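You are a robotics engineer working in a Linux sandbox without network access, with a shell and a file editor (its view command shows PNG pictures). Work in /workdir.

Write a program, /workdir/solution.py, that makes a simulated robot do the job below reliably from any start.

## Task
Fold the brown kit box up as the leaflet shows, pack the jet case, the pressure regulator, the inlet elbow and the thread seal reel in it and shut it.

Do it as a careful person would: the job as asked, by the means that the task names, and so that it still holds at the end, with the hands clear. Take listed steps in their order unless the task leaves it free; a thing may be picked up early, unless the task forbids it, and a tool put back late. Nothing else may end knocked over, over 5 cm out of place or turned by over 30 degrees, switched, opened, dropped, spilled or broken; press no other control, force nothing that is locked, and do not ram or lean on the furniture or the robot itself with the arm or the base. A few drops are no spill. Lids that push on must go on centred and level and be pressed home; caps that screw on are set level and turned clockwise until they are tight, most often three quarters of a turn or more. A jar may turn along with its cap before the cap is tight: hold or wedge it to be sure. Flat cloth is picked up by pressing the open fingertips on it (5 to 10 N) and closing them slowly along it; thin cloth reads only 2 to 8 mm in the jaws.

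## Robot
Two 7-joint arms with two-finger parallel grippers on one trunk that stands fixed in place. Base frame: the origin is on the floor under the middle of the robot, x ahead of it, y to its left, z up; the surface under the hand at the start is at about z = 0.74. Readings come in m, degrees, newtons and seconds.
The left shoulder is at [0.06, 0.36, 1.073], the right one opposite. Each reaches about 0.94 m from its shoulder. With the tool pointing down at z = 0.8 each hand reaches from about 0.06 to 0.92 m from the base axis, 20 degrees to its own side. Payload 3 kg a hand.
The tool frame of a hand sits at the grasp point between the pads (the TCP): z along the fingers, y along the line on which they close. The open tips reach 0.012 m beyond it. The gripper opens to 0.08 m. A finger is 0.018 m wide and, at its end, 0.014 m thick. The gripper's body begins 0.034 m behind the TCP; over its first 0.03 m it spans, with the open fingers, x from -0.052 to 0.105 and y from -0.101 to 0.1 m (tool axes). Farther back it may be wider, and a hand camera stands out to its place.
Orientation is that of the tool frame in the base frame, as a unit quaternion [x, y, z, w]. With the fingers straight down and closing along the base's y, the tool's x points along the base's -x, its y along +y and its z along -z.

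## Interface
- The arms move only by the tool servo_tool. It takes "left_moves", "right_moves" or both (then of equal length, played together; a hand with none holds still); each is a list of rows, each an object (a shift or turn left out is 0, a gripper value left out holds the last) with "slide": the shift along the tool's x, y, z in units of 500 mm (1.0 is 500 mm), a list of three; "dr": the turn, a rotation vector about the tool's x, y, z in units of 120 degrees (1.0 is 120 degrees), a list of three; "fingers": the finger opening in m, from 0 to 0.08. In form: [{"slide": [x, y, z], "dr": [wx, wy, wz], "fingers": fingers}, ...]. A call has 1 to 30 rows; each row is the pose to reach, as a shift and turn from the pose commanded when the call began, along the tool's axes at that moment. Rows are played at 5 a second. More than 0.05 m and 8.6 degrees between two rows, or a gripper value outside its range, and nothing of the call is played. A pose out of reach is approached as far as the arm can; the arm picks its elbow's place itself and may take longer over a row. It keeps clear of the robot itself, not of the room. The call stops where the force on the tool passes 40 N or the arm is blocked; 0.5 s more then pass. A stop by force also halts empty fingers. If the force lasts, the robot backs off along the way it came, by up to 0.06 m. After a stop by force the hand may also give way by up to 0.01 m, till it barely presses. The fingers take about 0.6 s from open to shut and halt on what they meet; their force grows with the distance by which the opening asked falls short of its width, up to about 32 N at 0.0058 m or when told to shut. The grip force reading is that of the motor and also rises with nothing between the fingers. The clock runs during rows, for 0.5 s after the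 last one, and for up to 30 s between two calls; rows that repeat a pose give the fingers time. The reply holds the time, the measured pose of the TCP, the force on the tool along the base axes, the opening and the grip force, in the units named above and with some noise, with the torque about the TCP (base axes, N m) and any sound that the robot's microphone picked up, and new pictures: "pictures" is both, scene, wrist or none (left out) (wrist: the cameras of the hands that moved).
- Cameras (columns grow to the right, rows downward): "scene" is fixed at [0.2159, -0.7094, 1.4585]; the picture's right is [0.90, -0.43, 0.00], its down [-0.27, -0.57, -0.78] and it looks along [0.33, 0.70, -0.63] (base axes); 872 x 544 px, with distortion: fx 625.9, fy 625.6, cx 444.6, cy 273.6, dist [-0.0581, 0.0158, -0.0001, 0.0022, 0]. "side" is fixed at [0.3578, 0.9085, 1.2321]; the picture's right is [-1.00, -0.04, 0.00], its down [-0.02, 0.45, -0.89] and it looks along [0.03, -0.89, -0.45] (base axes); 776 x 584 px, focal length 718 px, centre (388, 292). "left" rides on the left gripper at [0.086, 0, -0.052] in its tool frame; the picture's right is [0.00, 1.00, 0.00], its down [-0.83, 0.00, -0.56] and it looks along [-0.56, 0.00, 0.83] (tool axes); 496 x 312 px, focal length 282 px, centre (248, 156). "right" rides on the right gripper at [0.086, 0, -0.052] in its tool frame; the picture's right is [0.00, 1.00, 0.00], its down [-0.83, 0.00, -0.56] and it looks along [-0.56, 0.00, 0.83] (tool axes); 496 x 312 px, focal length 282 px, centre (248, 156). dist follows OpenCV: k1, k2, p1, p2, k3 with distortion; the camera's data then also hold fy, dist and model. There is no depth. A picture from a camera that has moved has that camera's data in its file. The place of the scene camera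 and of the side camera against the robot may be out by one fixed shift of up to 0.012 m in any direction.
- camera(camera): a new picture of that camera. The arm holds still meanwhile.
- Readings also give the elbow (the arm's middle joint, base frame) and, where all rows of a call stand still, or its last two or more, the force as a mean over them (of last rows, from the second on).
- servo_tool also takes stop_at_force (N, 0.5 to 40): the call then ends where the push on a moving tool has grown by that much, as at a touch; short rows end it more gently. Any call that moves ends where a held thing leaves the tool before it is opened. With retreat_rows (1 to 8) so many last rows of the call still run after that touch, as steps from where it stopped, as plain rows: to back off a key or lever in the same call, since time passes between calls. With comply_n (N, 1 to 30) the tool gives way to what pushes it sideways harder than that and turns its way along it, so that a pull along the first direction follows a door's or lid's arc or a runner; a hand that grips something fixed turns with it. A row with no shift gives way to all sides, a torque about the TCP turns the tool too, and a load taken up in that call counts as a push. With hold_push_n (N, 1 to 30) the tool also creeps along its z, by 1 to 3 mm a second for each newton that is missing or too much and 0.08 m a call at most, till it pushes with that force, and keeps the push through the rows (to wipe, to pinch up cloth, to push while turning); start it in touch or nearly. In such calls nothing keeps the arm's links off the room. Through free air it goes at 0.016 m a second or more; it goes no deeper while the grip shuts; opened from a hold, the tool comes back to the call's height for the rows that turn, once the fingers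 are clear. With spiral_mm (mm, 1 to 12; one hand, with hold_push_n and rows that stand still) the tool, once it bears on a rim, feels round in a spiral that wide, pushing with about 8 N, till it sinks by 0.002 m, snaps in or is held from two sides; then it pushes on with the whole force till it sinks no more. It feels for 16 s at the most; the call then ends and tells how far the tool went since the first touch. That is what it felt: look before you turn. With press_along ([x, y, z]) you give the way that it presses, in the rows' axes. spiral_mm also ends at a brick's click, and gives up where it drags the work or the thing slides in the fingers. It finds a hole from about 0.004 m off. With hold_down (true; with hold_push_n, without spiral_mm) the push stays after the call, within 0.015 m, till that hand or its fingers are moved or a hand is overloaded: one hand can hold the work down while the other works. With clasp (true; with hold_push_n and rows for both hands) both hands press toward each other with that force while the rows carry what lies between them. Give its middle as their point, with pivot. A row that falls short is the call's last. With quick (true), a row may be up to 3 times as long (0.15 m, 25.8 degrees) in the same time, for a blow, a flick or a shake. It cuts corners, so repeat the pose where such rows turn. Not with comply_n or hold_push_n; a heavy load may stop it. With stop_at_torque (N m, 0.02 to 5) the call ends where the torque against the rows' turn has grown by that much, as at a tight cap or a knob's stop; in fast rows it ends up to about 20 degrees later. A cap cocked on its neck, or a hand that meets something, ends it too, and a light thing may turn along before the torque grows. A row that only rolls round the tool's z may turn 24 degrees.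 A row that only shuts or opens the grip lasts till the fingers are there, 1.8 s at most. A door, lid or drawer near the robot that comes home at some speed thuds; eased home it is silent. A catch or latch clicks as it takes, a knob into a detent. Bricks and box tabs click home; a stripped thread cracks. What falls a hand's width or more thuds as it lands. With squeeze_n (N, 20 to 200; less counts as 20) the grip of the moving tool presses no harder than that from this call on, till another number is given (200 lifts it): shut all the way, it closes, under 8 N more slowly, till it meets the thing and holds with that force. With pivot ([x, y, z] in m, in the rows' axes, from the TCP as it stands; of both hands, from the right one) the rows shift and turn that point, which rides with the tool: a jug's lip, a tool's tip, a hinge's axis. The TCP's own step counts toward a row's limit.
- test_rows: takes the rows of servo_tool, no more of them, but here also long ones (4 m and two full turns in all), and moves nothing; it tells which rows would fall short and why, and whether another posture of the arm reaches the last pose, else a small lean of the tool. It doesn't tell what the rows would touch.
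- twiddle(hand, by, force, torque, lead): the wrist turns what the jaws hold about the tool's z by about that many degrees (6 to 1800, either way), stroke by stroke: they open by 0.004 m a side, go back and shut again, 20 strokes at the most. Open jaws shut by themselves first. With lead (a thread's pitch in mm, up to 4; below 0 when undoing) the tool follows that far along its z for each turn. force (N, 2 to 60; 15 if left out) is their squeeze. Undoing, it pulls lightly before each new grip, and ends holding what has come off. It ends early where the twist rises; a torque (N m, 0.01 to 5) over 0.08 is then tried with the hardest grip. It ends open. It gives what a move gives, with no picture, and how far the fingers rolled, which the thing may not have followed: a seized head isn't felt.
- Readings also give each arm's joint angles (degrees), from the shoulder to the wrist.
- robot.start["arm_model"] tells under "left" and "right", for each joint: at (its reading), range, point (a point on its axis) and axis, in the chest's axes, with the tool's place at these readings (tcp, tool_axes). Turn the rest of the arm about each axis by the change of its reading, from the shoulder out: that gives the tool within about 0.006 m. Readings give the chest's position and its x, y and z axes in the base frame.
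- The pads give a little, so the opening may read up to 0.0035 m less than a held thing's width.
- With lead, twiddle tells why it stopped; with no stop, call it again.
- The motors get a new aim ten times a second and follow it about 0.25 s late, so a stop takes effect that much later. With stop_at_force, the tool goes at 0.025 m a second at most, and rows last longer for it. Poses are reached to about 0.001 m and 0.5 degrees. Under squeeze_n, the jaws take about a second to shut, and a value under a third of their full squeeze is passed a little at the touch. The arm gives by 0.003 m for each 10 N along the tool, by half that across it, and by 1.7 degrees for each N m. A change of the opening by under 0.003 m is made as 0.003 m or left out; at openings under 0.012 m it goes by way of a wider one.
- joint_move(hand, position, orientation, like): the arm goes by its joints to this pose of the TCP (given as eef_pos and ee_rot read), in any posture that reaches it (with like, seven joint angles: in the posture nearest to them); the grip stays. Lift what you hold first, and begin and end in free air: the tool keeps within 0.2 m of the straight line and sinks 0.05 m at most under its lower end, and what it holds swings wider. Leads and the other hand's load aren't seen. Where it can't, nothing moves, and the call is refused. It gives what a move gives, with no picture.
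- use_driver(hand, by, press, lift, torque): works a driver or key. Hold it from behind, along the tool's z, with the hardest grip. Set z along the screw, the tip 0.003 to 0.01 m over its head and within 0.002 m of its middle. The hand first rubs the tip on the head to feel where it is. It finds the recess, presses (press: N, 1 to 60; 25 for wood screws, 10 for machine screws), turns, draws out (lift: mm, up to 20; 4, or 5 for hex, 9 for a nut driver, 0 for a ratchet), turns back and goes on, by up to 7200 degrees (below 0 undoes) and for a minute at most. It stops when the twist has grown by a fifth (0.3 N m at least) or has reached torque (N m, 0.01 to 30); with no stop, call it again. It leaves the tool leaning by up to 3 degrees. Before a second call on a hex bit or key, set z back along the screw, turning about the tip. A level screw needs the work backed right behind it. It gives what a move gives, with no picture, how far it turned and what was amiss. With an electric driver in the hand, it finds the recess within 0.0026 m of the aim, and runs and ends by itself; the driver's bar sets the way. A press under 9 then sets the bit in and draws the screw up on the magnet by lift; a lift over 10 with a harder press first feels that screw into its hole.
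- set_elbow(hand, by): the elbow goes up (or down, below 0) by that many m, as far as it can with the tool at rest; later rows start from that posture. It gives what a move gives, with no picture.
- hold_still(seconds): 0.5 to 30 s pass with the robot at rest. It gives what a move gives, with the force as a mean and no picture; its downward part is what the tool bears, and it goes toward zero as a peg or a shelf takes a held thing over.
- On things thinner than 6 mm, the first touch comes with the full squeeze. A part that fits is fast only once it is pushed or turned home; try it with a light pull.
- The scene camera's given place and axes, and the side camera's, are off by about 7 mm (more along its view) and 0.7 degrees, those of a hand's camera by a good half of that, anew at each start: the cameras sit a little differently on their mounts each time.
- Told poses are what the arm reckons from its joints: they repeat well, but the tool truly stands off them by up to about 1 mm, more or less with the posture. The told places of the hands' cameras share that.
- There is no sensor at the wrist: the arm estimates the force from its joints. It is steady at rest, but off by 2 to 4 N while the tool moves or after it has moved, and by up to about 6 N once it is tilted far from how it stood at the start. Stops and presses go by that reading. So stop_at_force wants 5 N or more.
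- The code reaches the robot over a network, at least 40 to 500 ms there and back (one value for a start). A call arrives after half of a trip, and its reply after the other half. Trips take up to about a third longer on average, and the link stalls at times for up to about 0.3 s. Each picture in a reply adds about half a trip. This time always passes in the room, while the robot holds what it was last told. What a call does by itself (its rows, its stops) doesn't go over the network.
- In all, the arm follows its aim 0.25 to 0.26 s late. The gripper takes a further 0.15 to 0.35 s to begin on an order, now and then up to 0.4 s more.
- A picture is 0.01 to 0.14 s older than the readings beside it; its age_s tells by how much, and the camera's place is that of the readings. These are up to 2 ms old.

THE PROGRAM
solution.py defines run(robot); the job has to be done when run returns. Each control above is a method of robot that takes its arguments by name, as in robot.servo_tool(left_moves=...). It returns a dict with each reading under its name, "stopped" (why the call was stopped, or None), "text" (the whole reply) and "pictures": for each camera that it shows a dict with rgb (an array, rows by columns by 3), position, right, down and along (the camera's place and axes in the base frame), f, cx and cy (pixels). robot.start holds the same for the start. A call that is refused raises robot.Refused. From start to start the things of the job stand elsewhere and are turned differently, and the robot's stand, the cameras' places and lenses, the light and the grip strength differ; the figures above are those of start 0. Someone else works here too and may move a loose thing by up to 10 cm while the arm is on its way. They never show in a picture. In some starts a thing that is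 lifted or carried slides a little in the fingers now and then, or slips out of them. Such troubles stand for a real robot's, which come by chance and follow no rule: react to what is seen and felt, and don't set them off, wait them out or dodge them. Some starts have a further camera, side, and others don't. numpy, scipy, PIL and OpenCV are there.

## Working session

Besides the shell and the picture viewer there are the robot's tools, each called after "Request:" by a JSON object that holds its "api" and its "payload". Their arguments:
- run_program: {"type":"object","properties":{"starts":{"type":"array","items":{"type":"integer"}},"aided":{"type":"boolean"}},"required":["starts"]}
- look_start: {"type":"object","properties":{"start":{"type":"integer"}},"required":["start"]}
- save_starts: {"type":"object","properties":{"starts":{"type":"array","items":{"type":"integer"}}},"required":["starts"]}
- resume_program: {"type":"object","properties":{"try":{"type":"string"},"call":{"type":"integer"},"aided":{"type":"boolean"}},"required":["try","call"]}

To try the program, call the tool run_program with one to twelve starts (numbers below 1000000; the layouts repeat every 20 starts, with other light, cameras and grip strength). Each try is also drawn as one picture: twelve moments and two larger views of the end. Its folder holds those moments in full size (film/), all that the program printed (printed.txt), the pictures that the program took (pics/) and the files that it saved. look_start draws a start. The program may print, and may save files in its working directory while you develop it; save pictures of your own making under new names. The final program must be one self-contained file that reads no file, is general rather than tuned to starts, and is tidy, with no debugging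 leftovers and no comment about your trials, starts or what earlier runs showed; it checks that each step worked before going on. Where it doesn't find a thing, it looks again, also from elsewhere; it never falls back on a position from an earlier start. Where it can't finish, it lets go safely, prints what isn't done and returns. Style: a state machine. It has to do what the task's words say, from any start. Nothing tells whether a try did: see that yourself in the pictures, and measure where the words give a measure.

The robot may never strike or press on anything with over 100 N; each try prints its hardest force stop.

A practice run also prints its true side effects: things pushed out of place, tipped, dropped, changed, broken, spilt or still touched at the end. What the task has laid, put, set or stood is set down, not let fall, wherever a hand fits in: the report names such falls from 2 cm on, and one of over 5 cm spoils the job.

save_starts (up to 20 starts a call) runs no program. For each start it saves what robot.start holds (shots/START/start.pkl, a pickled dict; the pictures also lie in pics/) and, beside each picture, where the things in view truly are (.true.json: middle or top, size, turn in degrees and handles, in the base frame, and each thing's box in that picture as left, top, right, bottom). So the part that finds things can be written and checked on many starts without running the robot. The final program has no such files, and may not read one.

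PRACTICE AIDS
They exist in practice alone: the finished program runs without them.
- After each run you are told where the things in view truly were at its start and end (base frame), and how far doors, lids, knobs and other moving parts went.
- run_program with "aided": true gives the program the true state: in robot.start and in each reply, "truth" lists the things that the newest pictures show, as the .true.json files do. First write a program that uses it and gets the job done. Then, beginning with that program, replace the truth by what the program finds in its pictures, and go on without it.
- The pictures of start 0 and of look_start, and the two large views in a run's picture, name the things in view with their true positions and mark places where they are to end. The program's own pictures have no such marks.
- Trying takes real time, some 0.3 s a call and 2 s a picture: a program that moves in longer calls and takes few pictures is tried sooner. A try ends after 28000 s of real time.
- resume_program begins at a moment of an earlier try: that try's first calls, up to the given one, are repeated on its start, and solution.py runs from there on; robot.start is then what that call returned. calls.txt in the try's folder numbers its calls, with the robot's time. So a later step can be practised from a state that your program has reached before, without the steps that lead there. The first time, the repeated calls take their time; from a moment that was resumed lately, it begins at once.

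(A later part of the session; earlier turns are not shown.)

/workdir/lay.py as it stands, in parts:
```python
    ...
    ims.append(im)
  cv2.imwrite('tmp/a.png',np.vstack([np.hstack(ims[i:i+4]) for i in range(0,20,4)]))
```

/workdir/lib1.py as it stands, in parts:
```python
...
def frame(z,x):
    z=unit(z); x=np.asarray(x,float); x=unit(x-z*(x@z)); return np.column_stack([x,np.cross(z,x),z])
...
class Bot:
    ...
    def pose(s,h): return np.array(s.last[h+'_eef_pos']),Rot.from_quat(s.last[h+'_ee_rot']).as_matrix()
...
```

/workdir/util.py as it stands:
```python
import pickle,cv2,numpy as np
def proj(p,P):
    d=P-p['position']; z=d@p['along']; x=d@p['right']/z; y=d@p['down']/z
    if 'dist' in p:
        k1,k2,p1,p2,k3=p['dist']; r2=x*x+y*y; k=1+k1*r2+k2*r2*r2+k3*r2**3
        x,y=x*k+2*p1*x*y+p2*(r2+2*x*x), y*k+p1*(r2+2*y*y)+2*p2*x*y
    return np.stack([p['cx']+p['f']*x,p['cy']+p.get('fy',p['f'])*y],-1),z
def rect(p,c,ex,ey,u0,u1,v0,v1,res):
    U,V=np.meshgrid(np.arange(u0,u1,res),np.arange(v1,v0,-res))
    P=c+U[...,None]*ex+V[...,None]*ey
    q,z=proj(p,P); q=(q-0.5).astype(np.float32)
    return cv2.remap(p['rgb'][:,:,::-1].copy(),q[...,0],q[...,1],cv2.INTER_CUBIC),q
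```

Request:
{"api": "run_program", "payload": {"starts": [12], "aided": true}}

```text
start 12: the program ran to its end; ended at 29 s after 23 calls; force stops 1, the hardest at 40 N; side effects: none; picture: runs/042_start12/film.png
truly, at the start (base frame, m): brown kit box middle [0.515, -0.04, 0.741], turned 21.0 degrees; jet case middle [0.528, -0.348, 0.75], turned -160.0 degrees; brown kit box inside top [0.514, -0.038, 0.742], turned 21.0 degrees; pressure regulator middle [0.638, -0.358, 0.751], turned 165.0 degrees; inlet elbow middle [0.447, 0.483, 0.75], turned -104.0 degrees; thread seal reel middle [0.704, 0.37, 0.749], turned -82.0 degrees; brown kit box inner wall middle [0.571, -0.189, 0.741], turned to -0.0 degrees (shut 90.0, open 0.0); brown kit box wall top middle [0.561, -0.163, 0.741], turned to -0.0 degrees (shut 90.0, open 0.0); brown kit box front wall middle [0.551, -0.137, 0.741], turned to -0.0 degrees (shut 90.0, open 0.0); brown kit box left front ear middle [0.438, -0.18, 0.741], turned to -0.0 degrees (shut 90.0, open 0.0); brown kit box right lid wing middle [0.547, 0.192, 0.741], turned to 0.0 degrees (shut 90.0, open 0.0); brown kit box left side middle [0.401, -0.082, 0.741], turned to 0.0 degrees (shut 90.0, open 0.0); brown kit box right back ear middle [0.592, 0.099, 0.741], turned to 0.0 degrees (shut 90.0, open 0.0); brown kit box right front ear middle [0.665, -0.095, 0.741], turned to -0.0 degrees (shut 90.0, open 0.0); brown kit box lid middle [0.444, 0.15, 0.741], turned to -0.0 degrees (shut 90.0, open 0.0); brown kit box lid flap middle [0.41, 0.239, 0.741], turned to 0.0 degrees (shut 90.0, open 0.0)
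truly, at the end (base frame, m): brown kit box middle [0.521, -0.071, 0.741], turned 18.0 degrees; jet case middle [0.528, -0.348, 0.75], turned -160.0 degrees; brown kit box inside top [0.52, -0.069, 0.742], turned 18.0 degrees; pressure regulator middle [0.638, -0.358, 0.751], turned 165.0 degrees; inlet elbow middle [0.447, 0.483, 0.75], turned -104.0 degrees; thread seal reel middle [0.704, 0.37, 0.749], turned -82.0 degrees; brown kit box back wall middle [0.488, 0.027, 0.741], turned to 0.0 degrees (shut 90.0, open 0.0); brown kit box right side middle [0.636, -0.032, 0.741], turned to 0.1 degrees (shut 90.0, open 0.0); brown kit box left side middle [0.405, -0.109, 0.741], turned to 0.2 degrees (shut 90.0, open 0.0); brown kit box right back ear middle [0.603, 0.065, 0.741], turned to 0.2 degrees (shut 90.0, open 0.0); brown kit box front wall middle [0.553, -0.169, 0.741], turned to 0.0 degrees (shut 90.0, open 0.0); brown kit box left back ear middle [0.373, -0.012, 0.741], turned to 0.1 degrees (shut 90.0, open 0.0); brown kit box wall top middle [0.562, -0.196, 0.741], turned to 0.0 degrees (shut 90.0, open 0.0); brown kit box lid middle [0.457, 0.121, 0.741], turned to -0.0 degrees (shut 90.0, open 0.0); brown kit box right front ear middle [0.669, -0.132, 0.741], turned to 0.0 degrees (shut 90.0, open 0.0); brown kit box left front ear middle [0.439, -0.208, 0.741], turned to 0.0 degrees (shut 90.0, open 0.0)
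truly, parts that move: brown kit box inner wall turns from 90 (shut) to 0 (open) degrees: -0 at the start, -0 to -0 on the way, 0 at the end; brown kit box wall top turns from 90 (shut) to 0 (open) degrees: -0 at the start, -0 to -0 on the way, 0 at the end; brown kit box front wall turns from 90 (shut) to 0 (open) degrees: -0 at the start, -0 to -0 on the way, 0 at the end; brown kit box left front ear turns from 90 (shut) to 0 (open) degrees: -0 at the start, -0 to -0 on the way, 0 at the end; brown kit box right lid wing turns from 90 (shut) to 0 (open) degrees: 0 at the start, 0 to 0 on the way, 0 at the end; brown kit box left side turns from 90 (shut) to 0 (open) degrees: 0 at the start, 0 to 0.2 on the way, 0.2 at the end; brown kit box right back ear turns from 90 (shut) to 0 (open) degrees: 0 at the start, 0 to 0.2 on the way, 0.2 at the end; brown kit box right front ear turns from 90 (shut) to 0 (open) degrees: -0 at the start, -0 to -0 on the way, 0 at the end
#2 s t2 ([0.515, -0.04, 0.741], 21.0, 0) 
  r err [0.8 0.4 2. ] 0.1 F [-0.1  1.   3.6] w 0.08
  r err [0.5 0.3 2. ] 0.2 F [1.  2.4 3. ] w 0.08
light want [ 0.515 -0.09 ] 9.0
#8 light t10 ([0.518, -0.064, 0.741], 19.0, 0) 
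  r err [0.6 0.7 1.1] 0.4 F [1.  1.3 2.8] w 0.08
  r err [0.6 0.5 0.8] 0.2 F [-0.9 -1.   5.7] w 0.08
push want [ 0.518 -0.004] 31.0
#13 push t16 ([0.52, -0.04, 0.741], 21.0, 0) 
  r err [0.4 0.1 0.8] 0.1 F [0.1 1.8 2.7] w 0.08
  r err [0.6 1.3 1.2] 0.3 F [-0.3  3.8  6.8] w 0.08
push slow want [ 0.52 -0.1 ] 9.0
#18 push slow t24 ([0.521, -0.072, 0.741], 18.0, 0) 
  r err [ 0.9 -0.2  1.9] 0.2 F [-1.2  0.9  5.9] w 0.08
  r err [-20.5 -47.4   2. ] 10.8 F [ 1.2  0.2 -0.7] w 0.08
STOP 27.7 stopped in row 2 (right hand): the force on the tool passed its limit at 40 N (the readings are from after the stop); the commande {'right': array([-0.0205, -0.0174,  0.0142])}
light fast want [ 0.521 -0.012] 30.0
#23 light fast t29 ([0.521, -0.071, 0.741], 18.0, 0)
```

```bash
cd /workdir
cat > t1.py <<'E'
import pickle,glob,cv2,numpy as np
from util import *
ims=[]
for s in (0,1,3,4,8,11,15,18):
    L=pickle.load(open(f'runs/041_start{s}/log.pkl','rb')); res=0.004
    acc=None
    for l in L:
        if l['tag'] in('A','B'):
            im,q=rect(l['pic'],np.array([0,0,.741]),np.array([0,-1.,0]),np.array([1.,0,0]),-.85,.85,.15,1.0,res)
            ok=(q[...,0]>0)&(q[...,0]<495)&(q[...,1]>0)&(q[...,1]<311)&~((abs(q[...,0]-248)<60)&(q[...,1]>240))
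            w=ok/(1+np.linalg.norm(q-[248,130],axis=2))
            if acc is None: acc=im*0; W=w*0
            acc[w>W]=im[w>W]; W=np.maximum(W,w)
    cv2.putText(acc,str(s),(3,12),0,0.5,(0,255,255)); ims.append(acc)
ims.append(cv2.resize(L[2]['pic']['rgb'][:,:,::-1],acc.shape[1::-1]))
cv2.imwrite('tmp/a.png',np.vstack([np.hstack(ims[i:i+3]) for i in range(0,9,3)]))
print(L[2]['pic'].keys())
E
python3 t1.py
```

```text
dict_keys(['position', 'right', 'down', 'along', 'f', 'cx', 'cy', 'age_s', 'rgb'])
```

View /workdir/tmp/a.png

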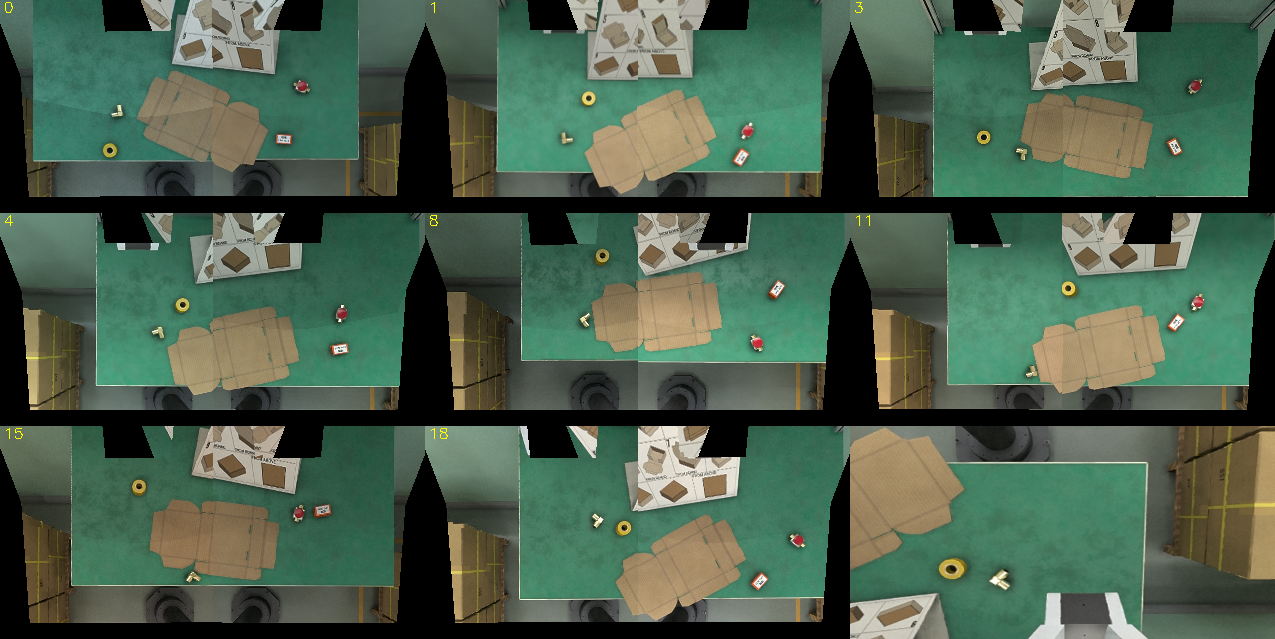

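```bash
cd /workdir && cat > p1_base.py <<'E'
"""Fold the brown kit box as its leaflet shows, pack the four parts and shut it.

The job is a state machine (class Job).  The box is tracked as a hinged model whose outline is
matched to the hand cameras' pictures.  Box frame: origin in the middle of the base on the table,
y toward the lid, x toward the side that is farther from the robot, z up.
"""
import cv2
import numpy as np
from scipy.spatial.transform import Rotation

X, Y, Z = np.eye(3)
TABLE = 0.74                    # height of the table top
TIP = 0.0122                    # finger tip beyond the TCP
HALF = 0.0088                   # half the width of a finger
CARD = 0.002                    # thickness of the card
HANDS = ('left', 'right')


class Trouble(Exception):
    """A step did not come out as it should."""


def vec(*values):
    return np.array(values, float)


def unit(v):
    return np.asarray(v, float) / np.linalg.norm(v)


def rot(axis, degrees):
    return cv2.Rodrigues(unit(axis) * np.radians(degrees))[0]


def cos(degrees):
    return np.cos(np.radians(degrees))


def sin(degrees):
    return np.sin(np.radians(degrees))


def wrap(degrees, period=360):
    return (degrees + period / 2) % period - period / 2


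def turn_between(a, b):
    return np.degrees(Rotation.from_matrix(a.T @ b).as_rotvec())


def upright(camera_side):
    """Tool axes with the fingers straight down and the camera toward camera_side."""
    x = unit(camera_side)
    return np.column_stack([x, np.cross(-Z, x), -Z])


E
cat > p2_model.py <<'E'
# ---------------------------------------------------------------- the box as a hinged model

SIDE_X, EAR_Y, BASE_Y = 0.096, 0.075, 0.078         # creases, measured on the flat blank
WALL, TOP_Y, LID_Y, WING_X, FLAP_Y = 0.0506, -0.1344, 0.1287, 0.0922, 0.2762
SIDE_EDGE, FRONT_EDGE, WING_EDGE, FLAP_EDGE = 0.146, -0.183, 0.134, 0.319


def both_halves(half):
    return half + [(-x, y) for x, y in reversed(half)]


def make_panels():
    """name: (parent, a point of the crease, direction away from the crease, flat outline)"""
    panels = {
        'base': (None, (0, 0), (0, 1), both_halves([(SIDE_X, -BASE_Y), (SIDE_X, BASE_Y)])),
        'front': ('base', (0, -BASE_Y), (0, -1), both_halves([(0.096, -BASE_Y), (0.096, -0.1286)])),
        'top': ('front', (0, -0.1286), (0, -1), both_halves([(0.096, -0.1286), (0.096, TOP_Y)])),
        'inner': ('top', (0, TOP_Y), (0, -1), both_halves([
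            (0.090, TOP_Y), (0.090, FRONT_EDGE), (0.069, FRONT_EDGE), (0.069, -0.186),
            (0.036, -0.186), (0.036, FRONT_EDGE)])),
        'back': ('base', (0, BASE_Y), (0, 1), both_halves([(0.096, BASE_Y), (0.096, LID_Y)])),
        'lid': ('back', (0, LID_Y), (0, 1), both_halves([(WING_X, LID_Y), (WING_X, FLAP_Y)])),
        'flap': ('lid', (0, FLAP_Y), (0, 1), both_halves([(0.086, FLAP_Y), (0.074, FLAP_EDGE)]))}
    for s in (1, -1):
        panels['side', s] = ('base', (s * SIDE_X, 0), (s, 0), [
            (s * SIDE_X, -EAR_Y), (s * SIDE_EDGE, -EAR_Y), (s * SIDE_EDGE, EAR_Y), (s * SIDE_X, EAR_Y)])
        for e in (1, -1):
            panels['ear', s, e] = (('side', s), (0, e * EAR_Y), (0, e), [(s * x, e * y) for x, y in (
                (0.098, EAR_Y), (SIDE_EDGE, EAR_Y), (SIDE_EDGE, 0.12), (0.135, 0.133), (0.098, 0.133))])
        panels['wing', s] = ('lid', (s * WING_X, 0), (s, 0), [(s * x, y) for x, y in (
            (WING_X, 0.135), (0.12, 0.155), (WING_EDGE, 0.18), (WING_EDGE, 0.255), (WING_X, 0.271))])
    return panels


PANELS = make_panels()


def rim_samples(outline, spacing=0.005):
    """Points along a panel's rim, each with a second point a little farther along."""
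    points = []
    for a, b in zip(np.array(outline), np.roll(outline, -1, axis=0)):
        length = np.linalg.norm(b - a)
        count = int(length / spacing) if length > 0.008 else 0
        for t in (np.arange(count) + 0.5) / max(count, 1):
            points.append([a + (b - a) * t, a + (b - a) * (t + 0.001 / length)])
    return np.array(points)


RIMS = {name: rim_samples(panel[3]) for name, panel in PANELS.items()}


class Box:
    """Place, turn and crease angles of the box.  flip is -1 where its frame is a mirrored one."""

    def __init__(self, x, y, yaw, flip):
        self.flip = flip
        self.state = {'x': x, 'y': y, 'yaw': yaw, **{name: 0.0 for name in PANELS if name != 'base'}}

    def but(self, changes):
        other = Box(0, 0, 0, self.flip)
        other.state = {**self.state, **changes}
        return other

    def axes(self):
        return rot(Z, self.state['yaw']) @ np.diag([1, self.flip, 1])

    def origin(self):
        return vec(self.state['x'], self.state['y'], TABLE)

    def world(self, points):
        return np.asarray(points, float) @ self.axes().T + self.origin()

    def local(self, points):
        return (np.asarray(points, float) - self.origin()) @ self.axes()

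    def frames(self):
        """For each panel, the map from the flat blank to the base frame."""
        frames = {'base': (self.axes(), self.origin())}
        for name, (parent, crease, out, _) in PANELS.items():
            if parent:
                axes, shift = frames[parent]
                fold = rot(vec(out[1], -out[0], 0), self.state[name])
                pivot = vec(*crease, CARD / 2)
                frames[name] = (axes @ fold, shift + axes @ (pivot - fold @ pivot))
        return frames

    def slabs(self):
        """For each panel, the corners of its lower and upper face in the base frame."""
        return {name: np.array([[vec(*p, z) for p in PANELS[name][3]] for z in (0, CARD)]) @ axes.T + shift
                for name, (axes, shift) in self.frames().items()}


E
cat > p3_vision.py <<'E'
# ---------------------------------------------------------------- pictures

class View:
    """One picture of a hand camera.  mounts holds the measured error of each camera's mount."""

    def __init__(self, picture, hand, mounts):
        self.hand, self.mounts = hand, mounts
        self.told_place = np.array(picture['position'], float)
        self.told_axes = np.column_stack([picture[k] for k in ('right', 'down', 'along')])
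        self.focal = vec(picture['f'], picture.get('fy', picture['f']))
        self.middle = vec(picture['cx'], picture['cy']) - 0.5
        self.dist = picture.get('dist')
        self.rgb = cv2.GaussianBlur(np.asarray(picture['rgb'], np.float32), (0, 0), 0.6)
        self.shape = self.rgb.shape[:2]
        red, green, blue = np.moveaxis(self.rgb + 1, 2, 0)
        self.warmth = np.log(red / green)
        self.table = (self.warmth < -0.33) & (green > 0.97 * blue)
        self.card = (self.warmth > 0.04) & (self.warmth < 0.62) & (green > 1.1 * blue)
        self.contrast = red - 0.8 * green

    def camera(self, mount=None):
        mount = self.mounts[self.hand] if mount is None else mount
        return self.told_place + self.told_axes @ mount[:3], self.told_axes @ cv2.Rodrigues(mount[3:])[0]

    def project(self, points, mount=None):
        """Pixels of base-frame points, and how far in front of the camera they are."""
        place, axes = self.camera(mount)
        local = (points - place) @ axes
        flat = local[..., :2] / np.maximum(local[..., 2:], 0.005)
        if self.dist is not None:
            k1, k2, p1, p2, k3 = self.dist
            x, y = np.moveaxis(flat, -1, 0)
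            r2 = np.minimum(x * x + y * y, 2.0)
            k = 1 + r2 * (k1 + r2 * (k2 + r2 * k3))
            flat = np.stack([x * k + 2 * p1 * x * y + p2 * (r2 + 2 * x * x),
                             y * k + 2 * p2 * x * y + p1 * (r2 + 2 * y * y)], -1)
        return flat * self.focal + self.middle, local[..., 2]

    def silhouette(self, box):
        """Mask of the pixels that the box would cover."""
        place, axes = self.camera()
        mask = np.zeros(self.shape, np.uint8)
        for slab in box.slabs().values():
            faces = [clip_behind(face, place + 0.02 * axes[:, 2], axes[:, 2]) for face in slab]
            corners = np.vstack(faces)
            if len(corners) >= 3:
                hull = cv2.convexHull(np.int32(self.project(corners)[0] * 16))
                cv2.fillConvexPoly(mask, hull, 1, shift=4)
        return mask


def clip_behind(polygon, point, normal):
    """The part of a polygon that lies in front of a plane."""
    ahead = (polygon - point) @ normal
    if ahead.min() >= 0:
        return polygon
    kept = []
    for a, b, da, db in zip(polygon, np.roll(polygon, -1, axis=0), ahead, np.roll(ahead, -1)):
        if da >= 0:
            kept.append(a)
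        if da * db < 0:
            kept.append(a + (b - a) * da / (da - db))
    return np.array(kept).reshape(-1, 3)


def sample(image, pixels, outside=0.0):
    pixels = np.float32(pixels)
    return cv2.remap(np.float32(image), pixels[..., 0], pixels[..., 1], cv2.INTER_LINEAR, borderValue=outside)


def match_outline(view, box, reach):
    """Pair points of the model's outline with card-to-table edges up to reach metres away.

    Returns, for each panel: flat points, edge pixels, edge normals, metres per pixel."""
    mask = view.silhouette(box)
    matches = {}
    for name, (axes, shift) in box.frames().items():
        rim = RIMS[name]
        flat = np.stack([np.concatenate([rim, np.full(rim.shape[:2] + (1,), z)], -1) for z in (0, CARD)], 1)
        pixels, depth = view.project(flat @ axes.T + shift)
        along = pixels[:, 0, 1] - pixels[:, 0, 0]
        normal = along[:, ::-1] * (1, -1) / (np.linalg.norm(along, axis=1, keepdims=True) + 1e-9)
        rows = np.tile(np.arange(len(rim)), 2)
        normal = np.vstack([normal, -normal])
        face = np.argmax(np.einsum('nfk,nk->nf', pixels[rows, :, 0], normal), axis=1)
        flat, pixels, depth = flat[rows, face, 0], pixels[rows, face, 0], depth[rows, face, 0]
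        probe = sample(mask, pixels[:, None] + normal[:, None] * vec(-3.5, -1.5, 2, 4)[:, None], 0.5)
        keep = (probe[:, :2].min(1) > 0.6) & (probe[:, 2:].max(1) < 0.4) & (depth > 0.04)
        if not keep.any():
            continue
        flat, pixels, normal, scale = flat[keep], pixels[keep], normal[keep], depth[keep] / view.focal[0]
        span = int(reach / scale.min()) + 6
        steps = np.arange(-span, span + 1)
        line = pixels[:, None] + normal[:, None] * steps[:, None]
        contrast, card, table = (sample(image, line) for image in (view.contrast, view.card, view.table))
        before, after = contrast[:, 4:-5], contrast[:, 5:-4]
        edge = ((before > 0) & (after <= 0) & (np.maximum(card[:, :-9], card[:, 2:-7]) > 0.5)
                & (np.minimum(table[:, 7:-2], table[:, 9:]) > 0.5))
        offset = steps[4:-5] + before / np.maximum(before - after, 1e-6)
        distance = np.where(edge, np.abs(offset), np.inf)
        best = np.argmin(distance, axis=1)
        rows = np.arange(len(best))
        found = distance[rows, best] <= reach / scale + 1
        if found.any():
            seen = pixels + normal * offset[rows, best][:, None]
            matches[name] = (flat[found], seen[found], normal[found], scale[found])
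    return matches


def fit_box(views, box, slack, reaches=(0.012, 0.006, 0.003, 0.002), calibrate=()):
    """Adjust the entries of box.state named in slack (name: expected error) to the pictures.

    The mounts of the hands in calibrate are adjusted along with them.  Returns the box, the
    remaining uncertainty of each entry and the number of edge points that agree."""
    names = list(slack)
    mounts = views[0].mounts
    spread = np.concatenate([list(slack.values())] + [[0.004] * 3 + [0.007] * 3 for _ in calibrate])
    prior = np.concatenate([[box.state[n] for n in names]] + [np.zeros(6) for _ in calibrate])
    values = np.concatenate([prior[:len(names)]] + [mounts[hand] for hand in calibrate])

    def unpack(v):
        own = dict(zip(calibrate, v[len(names):].reshape(-1, 6)))
        return box.but(dict(zip(names, v))), own

    def misfit(v):
        model, own = unpack(v)
        frames = model.frames()
        parts = [np.zeros(0)]
        for view, found in zip(views, matches):
            if found:
                points = np.vstack([m[0] @ frames[n][0].T + frames[n][1] for n, m in found.items()])
                seen, normal, scale = (np.concatenate([m[k] for m in found.values()]) for k in (1, 2, 3))
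                gap = np.sum((view.project(points, own.get(view.hand))[0] - seen) * normal, axis=1)
                parts.append(gap * scale / np.hypot(0.0005, 0.6 * scale))
        return np.concatenate(parts)

    for reach in reaches:
        matches = [match_outline(view, unpack(values)[0], reach) for view in views]
        for _ in range(3):
            gaps = misfit(values)
            slopes = np.column_stack([(misfit(values + step) - gaps) / 0.01 for step in np.diag(spread * 0.01)])
            weights = 0.2 / (1 + (gaps / max(1.5, reach / 0.002)) ** 2) ** 2
            normal = slopes.T @ (slopes * weights[:, None]) + np.eye(len(values))
            pull = slopes.T @ (weights * gaps) + (values - prior) / spread
            values = values - spread * np.linalg.solve(normal, pull)
        mounts.update(unpack(values)[1])
    doubt = spread * np.sqrt(np.diag(np.linalg.inv(normal)))
    return unpack(values)[0], dict(zip(names, doubt)), int(np.sum(np.abs(misfit(values)) < 2))


E
cat > t2.py <<'E'
import pickle,sys,time
exec(open('p1_base.py').read()+open('p2_model.py').read()+open('p3_vision.py').read())
np.set_printoptions(precision=2,suppress=True,linewidth=200)
def tbox(T):
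    B=T['brown kit box']; f=1 if abs(B['yaw'])<90 else -1
    return Box(*B['centre'][:2],B['yaw'] if f>0 else wrap(B['yaw']-180),f)
POSE={'x':0.01,'y':0.01,'yaw':3}
def load(s):
    L=pickle.load(open(f'runs/041_start{s}/log.pkl','rb')); M={h:np.zeros(6) for h in HANDS}
    for l in L: l['v']=View(l['pic'],l['hand'],M)
    return L,M
if __name__=='__main__':
  acc=0;W=0
  for s in (0,1,3,4,8,11,15,18):
    L,M=load(s); C=[l for l in L if l['tag'] in('own','own2','down','other','dragged')]
    t=tbox(L[-1]['truth']); t0=time.time()
    b,d,n=fit_box([l['v'] for l in C],t,POSE,calibrate=HANDS)
    print(s,n,round(time.time()-t0,1),'err',vec(b.state['x']-t.state['x'],b.state['y']-t.state['y'])*1000,round(b.state['yaw']-t.state['yaw'],2),M['left']*1000,M['right']*1000)
    e=[]
    for l in C:
        b1,d1,n1=fit_box([l['v']],b,POSE); e.append(f"{(b1.state['x']-b.state['x'])*1000:.1f},{(b1.state['y']-b.state['y'])*1000:.1f}({n1})")
    print('   ',*e)
    U,Vv=np.meshgrid(np.arange(-.2,.335,.0004),np.arange(.16,-.16,-.0004))
    P=b.world(np.stack([Vv,U,U*0+0.002],-1))
    for l in C:
        q,z=l['v'].project(P); ok=(q[...,0]>1)&(q[...,0]<494)&(q[...,1]>1)&(q[...,1]<240)
        w=ok*(np.abs(P-l['v'].camera()[0])[...,2]/np.linalg.norm(P-l['v'].camera()[0],axis=-1)**2)**4
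        acc=acc+sample(l['v'].rgb,q)*w[...,None]; W=W+w
  im=np.uint8(np.clip(acc/(W[...,None]+1e-9)*1.3,0,255))[:,:,::-1].copy(); cv2.imwrite('tmp/flat.png',im)
  for n,p in PANELS.items():
      o=np.array(p[3]); cv2.polylines(im,[np.int32(np.c_[(o[:,1]+.2)/.0004,(.16-o[:,0])/.0004]*16)],True,(255,0,255),1,shift=4)
  cv2.imwrite('tmp/a.png',im)
E
python3 t2.py
```

```text
0 654 0.3 err [0.56 0.58] -0.33 [ 2.79  5.25 10.89  8.82  1.94  0.06] [ 1.09 -3.93  3.6   1.97  5.44  5.08]
    -0.5,0.6(92) 0.4,1.1(101) 0.1,-0.1(109) -2.6,-1.2(35) -1.0,0.2(60) 0.3,0.3(112) -0.2,0.2(115) -0.4,1.0(23) 1.9,-0.8(45)
1 712 0.3 err [-0.23  0.95] -0.71 [ 0.23  0.83 -3.61 -2.05  0.   -7.29] [-1.58 -3.35  8.05  0.2   9.21 -1.7 ]
    0.7,-1.3(93) 0.2,0.2(124) 0.6,-0.2(108) -1.3,-0.3(70) -0.5,-1.9(37) -0.1,0.0(106) -0.1,-1.0(114) 0.3,0.4(35) 0.4,-1.5(46)
3 837 0.3 err [-1.32 -1.73] 0.19 [-0.62  3.48  0.18 -2.34 -6.69 -0.01] [ 1.23 -1.45  4.07  5.3   1.56 -3.52]
    1.1,-0.4(96) -0.3,0.1(149) -0.1,-0.1(191) 0.3,0.0(74) 0.1,-0.6(37) -0.5,1.2(103) -0.2,-0.9(139) 0.0,0.0(0) 0.3,0.2(49)
4 678 0.3 err [-0.5  -1.23] 0.01 [-0.89  3.81 -4.6  -0.75 -4.6  -6.01] [-1.64 -3.65  6.41 -8.06 -3.98 -2.83]
    0.7,-0.5(93) -0.1,0.1(128) -0.4,-0.8(143) -1.9,-0.3(63) 0.0,-0.1(17) 0.1,0.2(100) 0.2,-0.3(108) 0.0,0.0(0) -0.4,0.1(55)
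8 741 0.3 err [-0.9  -0.67] -0.06 [-1.78  0.88  1.49  2.04 -0.56  4.62] [-1.7   1.72  2.89 -7.62  7.3  -2.62]
    0.7,-0.4(88) 0.1,-0.0(161) -0.0,-0.8(167) 0.8,0.2(67) 0.5,-4.7(49) -0.3,-0.1(88) -0.6,-0.1(73) 3.4,1.6(30) 4.3,-0.1(34)
11 656 0.3 err [ 0.57 -0.28] -0.34 [ 1.82  2.21 -7.74  4.01 -2.13  5.9 ] [ 0.76 -1.59 11.74 -1.62  6.55  3.13]
    0.1,-0.2(95) 0.3,0.1(96) 0.5,-0.1(124) -1.6,0.1(51) -0.3,-1.4(24) -1.1,0.3(76) 0.0,0.5(124) 0.0,0.0(0) -0.2,-0.9(73)
15 874 0.3 err [-1.52 -0.58] 0.36 [-0.29 -2.71  3.07 -2.98 -3.26  1.79] [  2.82  -0.1    3.11   3.65   0.14 -10.35]
    0.9,-0.7(100) 0.0,0.0(208) -0.5,-3.6(172) -0.0,0.1(59) -0.6,-0.9(46) -0.3,0.1(147) -0.1,0.2(92) 0.8,0.4(58) 1.6,-1.4(29)
18 632 0.3 err [ 0.84 -0.24] -0.62 [-6.51  1.76  4.57 -0.58 -4.99  7.03] [-2.15  0.13 -1.28 -1.81  1.9   9.34]
    1.0,-0.3(98) 0.2,0.3(94) 0.3,-0.0(106) -0.8,-0.4(35) -0.0,-0.4(29) -1.8,-0.8(72) -0.3,-0.2(134) 0.0,0.0(0) 0.0,-0.5(63)
```

View /workdir/tmp/a.png

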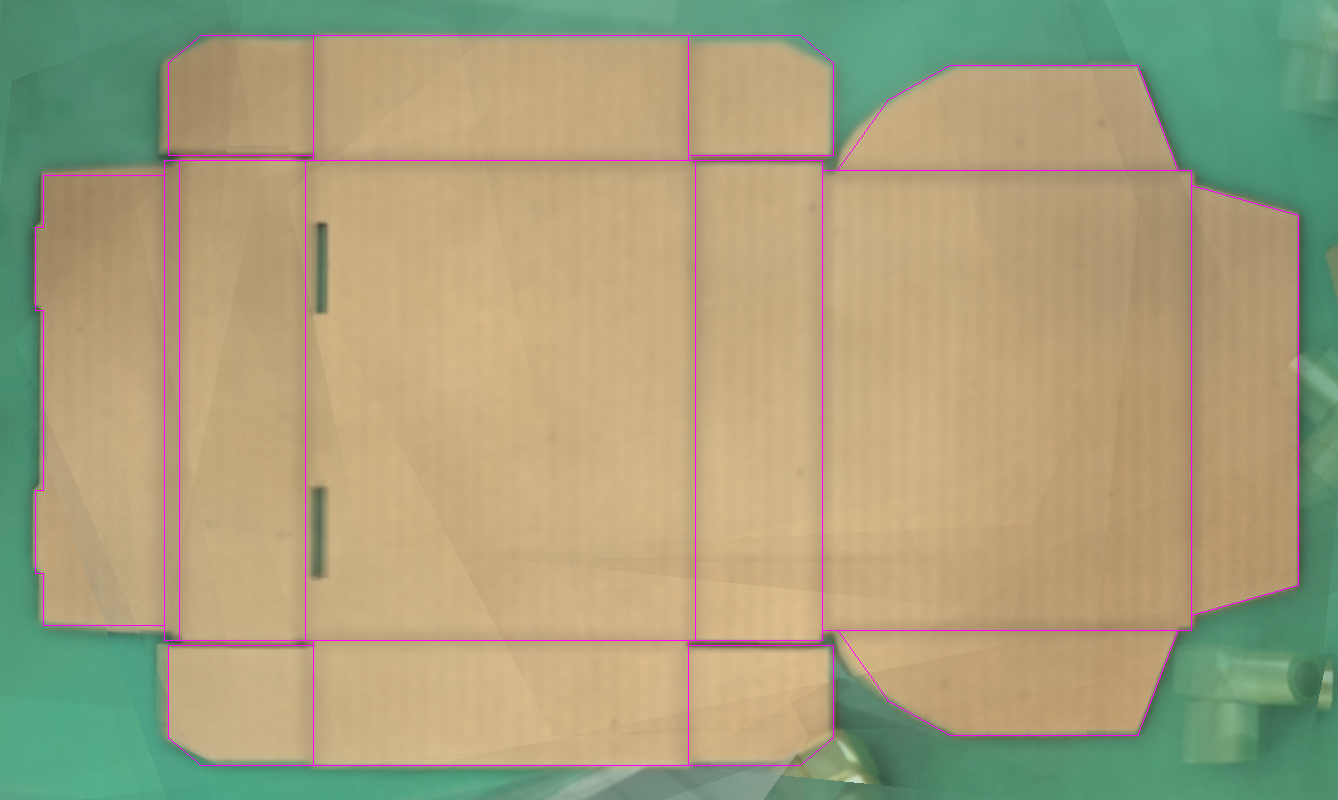

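```bash
cd /workdir && python3 - <<'E'
s=open('p2_model.py').read()
a=s.index("def make_panels"); b=s.index("PANELS = make_panels()")
s=s[:a]+'''def make_panels():
    """name: (parent, a point of the crease, direction away from the crease, flat outline)"""
    panels = {
        'base': (None, (0, 0), (0, 1), both_halves([(SIDE_X, -BASE_Y), (SIDE_X, BASE_Y)])),
        'front': ('base', (0, -BASE_Y), (0, -1), both_halves([(SIDE_X, -BASE_Y), (SIDE_X, -LID_Y)])),
        'top': ('front', (0, -LID_Y), (0, -1), both_halves([(0.094, -LID_Y), (0.094, TOP_Y)])),
        'inner': ('top', (0, TOP_Y), (0, -1), both_halves([
            (0.094, TOP_Y), (0.0905, FRONT_EDGE), (0.070, FRONT_EDGE), (0.068, -0.1865),
            (0.037, -0.1865), (0.035, FRONT_EDGE)])),
        'back': ('base', (0, BASE_Y), (0, 1), both_halves([(SIDE_X, BASE_Y), (SIDE_X, LID_Y)])),
        'lid': ('back', (0, LID_Y), (0, 1), both_halves([(WING_X, LID_Y), (WING_X, FLAP_Y)])),
        'flap': ('lid', (0, FLAP_Y), (0, 1), both_halves([(0.087, FLAP_Y), (0.074, FLAP_EDGE)]))}
    ears = {-1: [(0.0975, EAR_Y), (0.1455, EAR_Y), (0.1455, 0.1205), (0.134, 0.136), (0.0975, 0.136)],
            1: [(0.0975, EAR_Y), (0.1435, EAR_Y), (0.1435, 0.1185), (0.132, 0.133), (0.0975, 0.133)]}
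    wing = [(WING_X, 0.1335), (0.109, 0.1435), (0.1225, 0.1585), (WING_EDGE, 0.1815), (WING_EDGE, 0.255),
            (WING_X, 0.2715)]
    side = [(SIDE_X, -EAR_Y), (SIDE_EDGE, -EAR_Y), (SIDE_EDGE, EAR_Y), (SIDE_X, EAR_Y)]
    for s in (1, -1):
        panels['side', s] = ('base', (s * SIDE_X, 0), (s, 0), [(s * x, y) for x, y in side])
        panels['wing', s] = ('lid', (s * WING_X, 0), (s, 0), [(s * x, y) for x, y in wing])
        for e, ear in ears.items():
            panels['ear', s, e] = (('side', s), (0, e * EAR_Y), (0, e), [(s * x, e * y) for x, y in ear])
    return panels


'''+s[b:]
s=s.replace("0.146, -0.183, 0.134, 0.319","0.1465, -0.1835, 0.134, 0.319")
open('p2_model.py','w').write(s)
E
cat > t3.py <<'E'
from t2 import *
R={}
for s in (0,1,3,4,8,11,15,18):
    L,M=load(s); C=[l for l in L if l['tag'] in('own','own2','down','other','dragged')]
    t=tbox(L[-1]['truth'])
    b,d,n=fit_box([l['v'] for l in C],t,POSE,calibrate=HANDS)
    for l in C:
        v=l['v']
        for name,(flat,seen,normal,scale) in match_outline(v,b,0.004).items():
            c,A=v.camera(); ray=np.c_[(seen-v.middle)/v.focal,np.ones(len(seen))]@A.T
            P=b.local(c+ray*((TABLE+flat[:,2]-c[2])/ray[:,2])[:,None])
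            o=np.array(PANELS[name][3])
            for f,p,sc in zip(flat,P,scale):
                if sc>0.0012: continue
                for a,e in zip(o,np.roll(o,-1,0)):
                    u=unit(e-a); tt=(f[:2]-a)@u/np.linalg.norm(e-a); nn=vec(u[1],-u[0])
                    if abs((f[:2]-a)@nn)<1e-6 and 0<tt<1:
                        if (o.mean(0)-a)@nn>0: nn=-nn
                        A_,E_=(abs(a[0]),a[1]),(abs(e[0]),e[1])
                        if A_>E_: A_,E_,tt=E_,A_,1-tt
                        R.setdefault((name if isinstance(name,str) else name[0],tuple(map(float,A_)),tuple(map(float,E_))),[]).append((tt,(p[:2]-f[:2])@nn*1000))
for k,v in sorted(R.items()):
    v=np.array(v); print(k,len(v),*[f'{np.median(v[(v[:,0]>=a)&(v[:,0]<=a+.34),1]):.2f}' if ((v[:,0]>=a)&(v[:,0]<=a+.34)).any() else '-' for a in (0,.33,.66)],'sd %.2f'%v[:,1].std())
E
python3 t3.py; python3 t2.py
```

```text
('back', (0.096, 0.1287), (0.096, 0.1287)) 1 0.68 - - sd 0.00
('ear', (0.0975, -0.136), (0.0975, -0.075)) 5 -0.72 - - sd 0.46
('ear', (0.0975, -0.136), (0.134, -0.136)) 300 0.01 -0.03 -0.08 sd 0.79
('ear', (0.0975, 0.075), (0.0975, 0.133)) 2 - - -2.09 sd 0.34
('ear', (0.0975, 0.133), (0.132, 0.133)) 89 -0.95 -0.70 -0.81 sd 0.88
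('ear', (0.132, 0.133), (0.1435, 0.1185)) 43 1.02 -0.09 -1.25 sd 1.06
('ear', (0.134, -0.136), (0.1455, -0.1205)) 121 0.27 -0.82 -1.93 sd 1.14
('ear', (0.1435, 0.075), (0.1435, 0.1185)) 100 1.34 1.42 0.83 sd 0.95
('ear', (0.1455, -0.1205), (0.1455, -0.075)) 382 -0.43 -0.24 -0.29 sd 0.70
('flap', (0.074, 0.319), (0.074, 0.319)) 575 0.30 0.07 0.06 sd 0.41
('flap', (0.074, 0.319), (0.087, 0.2762)) 280 0.88 0.53 0.33 sd 0.88
('inner', (0.037, -0.1865), (0.068, -0.1865)) 206 -0.01 -0.04 0.03 sd 0.63
('inner', (0.07, -0.1835), (0.0905, -0.1835)) 79 -0.05 0.60 0.61 sd 0.80
('inner', (0.0905, -0.1835), (0.094, -0.1344)) 355 0.52 0.38 0.06 sd 0.61
('lid', (0.0922, 0.1287), (0.0922, 0.2762)) 34 0.59 - -0.12 sd 0.63
('lid', (0.0922, 0.2762), (0.0922, 0.2762)) 32 1.25 - 1.17 sd 0.52
('side', (0.096, 0.075), (0.1465, 0.075)) 6 - - 3.63 sd 2.11
('side', (0.1465, -0.075), (0.1465, 0.075)) 882 0.35 0.32 -0.04 sd 0.70
('wing', (0.0922, 0.1335), (0.109, 0.1435)) 18 - 2.80 2.32 sd 0.86
('wing', (0.0922, 0.2715), (0.134, 0.255)) 257 -0.42 -0.53 -0.65 sd 0.59
('wing', (0.109, 0.1435), (0.1225, 0.1585)) 86 0.75 0.70 -0.19 sd 1.05
('wing', (0.1225, 0.1585), (0.134, 0.1815)) 109 -0.22 -0.05 -0.02 sd 1.07
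('wing', (0.134, 0.1815), (0.134, 0.255)) 390 0.18 0.07 -0.03 sd 0.76
0 746 0.3 err [0.33 0.35] -0.16 [ 3.41  4.6  10.84  9.15  2.2  -3.24] [ 0.43 -4.53  3.42 -0.26  6.35  3.14]
    -2.5,-1.4(94) 0.2,-0.0(142) 0.2,0.3(112) -1.4,-2.1(41) -0.7,0.2(60) 0.2,-0.4(125) -0.2,0.1(119) -0.3,-0.1(44) 0.4,-0.1(44)
1 823 0.3 err [0.29 1.03] -0.6 [ 0.06  0.27 -3.5  -4.15  1.2  -7.89] [-1.3  -3.23  7.74  0.02  7.72 -2.04]
    0.2,-0.9(105) 0.1,0.0(132) 0.1,0.4(146) 0.0,0.1(72) -1.0,-0.1(41) -0.2,0.1(110) -0.6,-1.0(137) -0.3,0.1(34) 0.3,-0.3(63)
3 930 0.3 err [-0.84 -0.64] 0.25 [-0.96  2.41  0.32 -3.65 -5.28 -1.5 ] [ 1.43 -1.9   3.17  4.39 -0.17 -2.84]
    0.4,-1.1(98) 0.2,-0.3(155) 0.0,-0.4(175) 0.2,0.1(75) 0.1,2.0(44) -0.1,0.0(121) -0.1,0.2(170) 0.0,0.0(0) -0.1,-0.0(83)
4 794 0.3 err [-0.34 -0.98] -0.0 [-0.23  3.31 -5.14 -1.63 -5.67 -6.75] [-2.11 -3.18  6.93 -7.84 -3.99 -3.58]
    0.5,-0.6(108) 0.0,0.1(129) -0.1,-0.6(158) -1.1,-0.1(67) -0.3,-0.6(19) -0.0,0.2(102) 0.1,-0.4(141) 0.0,0.0(0) -0.5,0.6(75)
8 860 0.3 err [ 0.29 -0.67] 0.16 [-2.41  0.65  1.27  1.61  1.91  1.81] [-2.22  3.29  3.49 -5.75  6.68 -5.8 ]
    0.6,-0.7(96) 0.0,0.1(177) -0.3,-0.3(195) 0.4,0.4(75) -0.0,-0.2(55) -0.2,0.1(97) -1.6,-0.5(105) 3.4,1.4(30) 0.7,-0.5(69)
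11 743 0.3 err [1.16 0.28] -0.21 [ 1.72  1.82 -7.36  4.09 -1.11  4.39] [ 1.45 -1.37 10.98 -1.52  4.56  2.05]
    -0.2,-0.1(105) 0.1,-0.0(98) 0.2,0.1(122) -1.3,0.1(52) -0.7,-0.8(27) -0.1,0.1(80) -0.0,0.2(151) 0.0,0.0(0) -0.7,-0.9(102)
15 1048 0.3 err [-0.46 -0.72] 0.53 [-0.56 -2.88  3.15 -3.95 -1.34 -0.61] [ 2.62  0.57  2.39  4.59 -1.99 -9.47]
    0.5,-1.2(101) -0.1,0.0(224) -0.1,-0.5(192) -0.2,0.1(62) -0.1,-0.2(86) -0.4,0.4(158) -0.0,-0.0(114) 0.5,0.5(67) -0.2,-0.3(53)
18 703 0.3 err [1.1  0.24] -0.55 [-7.11  1.91  5.36  0.45 -2.83  7.08] [-1.92  0.15 -1.69 -2.27  0.94  8.53]
    -0.0,1.0(104) 0.1,0.1(97) 0.0,-0.1(110) -1.0,-0.3(34) -0.6,-0.1(34) -0.6,-0.3(74) -0.2,-0.1(160) 0.0,0.0(0) -0.3,-0.3(84)
```

```bash
cd /workdir && python3 - <<'E'
s=open('p2_model.py').read()
s=s.replace("[(0.0975, EAR_Y), (0.1455, EAR_Y), (0.1455, 0.1205), (0.134, 0.136), (0.0975, 0.136)]","[(0.0975, EAR_Y), (0.145, EAR_Y), (0.145, 0.1175), (0.1355, 0.136), (0.0975, 0.136)]")
s=s.replace("[(0.0975, EAR_Y), (0.1435, EAR_Y), (0.1435, 0.1185), (0.132, 0.133), (0.0975, 0.133)]","[(0.0975, EAR_Y), (0.145, EAR_Y), (0.145, 0.1135), (0.1355, 0.132), (0.0975, 0.132)]")
s=s.replace("""[(WING_X, 0.1335), (0.109, 0.1435), (0.1225, 0.1585), (WING_EDGE, 0.1815), (WING_EDGE, 0.255),
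            (WING_X, 0.2715)]""","""[(WING_X, 0.133), (0.105, 0.138), (0.117, 0.149), (0.128, 0.1685), (WING_EDGE, 0.1815),
            (WING_EDGE, 0.2543), (WING_X, 0.271)]""")
s=s.replace("(0.087, FLAP_Y), (0.074, FLAP_EDGE)","(0.087, FLAP_Y), (0.075, FLAP_EDGE)").replace("(0.0905, FRONT_EDGE)","(0.091, FRONT_EDGE)").replace("0.1465, -0.1835","0.1467, -0.1838").replace("(WING_X, LID_Y), (WING_X, FLAP_Y)","(WING_X, LID_Y), (WING_X, FLAP_Y + 0.001)")
open('p2_model.py','w').write(s)
s=open('p3_vision.py').read()
s=s.replace("[[0.004] * 3 + [0.007] * 3 for _ in calibrate]","[MOUNT_ERROR for _ in calibrate]").replace("class View:","MOUNT_ERROR = [0.003, 0.003, 0.006, 0.006, 0.006, 0.006]       # m and rad, in the camera's axes\n\n\nclass View:")
open('p3_vision.py','w').write(s)
E
python3 t3.py | awk '{print}' | cut -c1-110 | grep -E "wing|ear"; cat > t4.py <<'E'
from t2 import *
N=('jet case','pressure regulator','inlet elbow','thread seal reel')
rows=[]
for s in (0,1,3,4,8,11,15,18):
    L,M=load(s); C=[l for l in L if l['tag'] in('own','own2','down','other','dragged')]
    b,d,n=fit_box([l['v'] for l in C],tbox(L[-1]['truth']),POSE,calibrate=HANDS)
    row=[]
    for n in N:
        t=L[-1]['truth'][n]; c=vec(*t['centre'][:2],TABLE+0.015)
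        U,W=np.meshgrid(np.arange(-.045,.045,.0005),np.arange(.045,-.045,-.0005))
        P=c+np.stack([U,W,U*0],-1)@rot(Z,t['yaw']).T
        best=[]
        for l in L:
            q,z=l['v'].project(c)
            if 30<q[0]<466 and 25<q[1]<225 and z>0: best.append((np.linalg.norm(l['v'].camera()[0]-c),l))
        best.sort(key=lambda x:x[0])
        for k in (0,-1):
            l=best[k][1]; row.append(np.uint8(sample(l['pic']['rgb'],l['v'].project(P)[0]))[:,:,::-1])
    rows.append(np.hstack(row))
cv2.imwrite('tmp/a.png',np.vstack(rows))
E
python3 t4.py
```

```text
('ear', (0.0975, -0.136), (0.0975, -0.075)) 4 -0.64 - - sd 0.34
('ear', (0.0975, -0.136), (0.1355, -0.136)) 303 0.17 0.09 0.04 sd 0.72
('ear', (0.0975, 0.075), (0.0975, 0.132)) 1 - - -1.81 sd 0.00
('ear', (0.0975, 0.132), (0.1355, 0.132)) 105 -0.19 -0.14 -0.20 sd 0.63
('ear', (0.1355, -0.136), (0.145, -0.1175)) 163 -0.41 -0.46 -0.59 sd 0.72
('ear', (0.1355, 0.132), (0.145, 0.1135)) 54 -0.93 -0.90 -0.94 sd 0.70
('ear', (0.145, -0.1175), (0.145, -0.075)) 341 0.19 0.27 0.20 sd 0.59
('ear', (0.145, 0.075), (0.145, 0.1135)) 90 0.01 0.17 0.05 sd 0.82
('wing', (0.0922, 0.133), (0.105, 0.138)) 1 - - 0.47 sd 0.00
('wing', (0.0922, 0.271), (0.134, 0.2543)) 289 -0.07 -0.12 -0.20 sd 0.52
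('wing', (0.105, 0.138), (0.117, 0.149)) 58 0.48 0.03 -0.52 sd 0.95
('wing', (0.117, 0.149), (0.128, 0.1685)) 83 -0.43 0.12 0.17 sd 0.90
('wing', (0.128, 0.1685), (0.134, 0.1815)) 45 0.27 - 0.53 sd 0.90
('wing', (0.134, 0.1815), (0.134, 0.2543)) 391 0.53 0.40 0.33 sd 0.70
```

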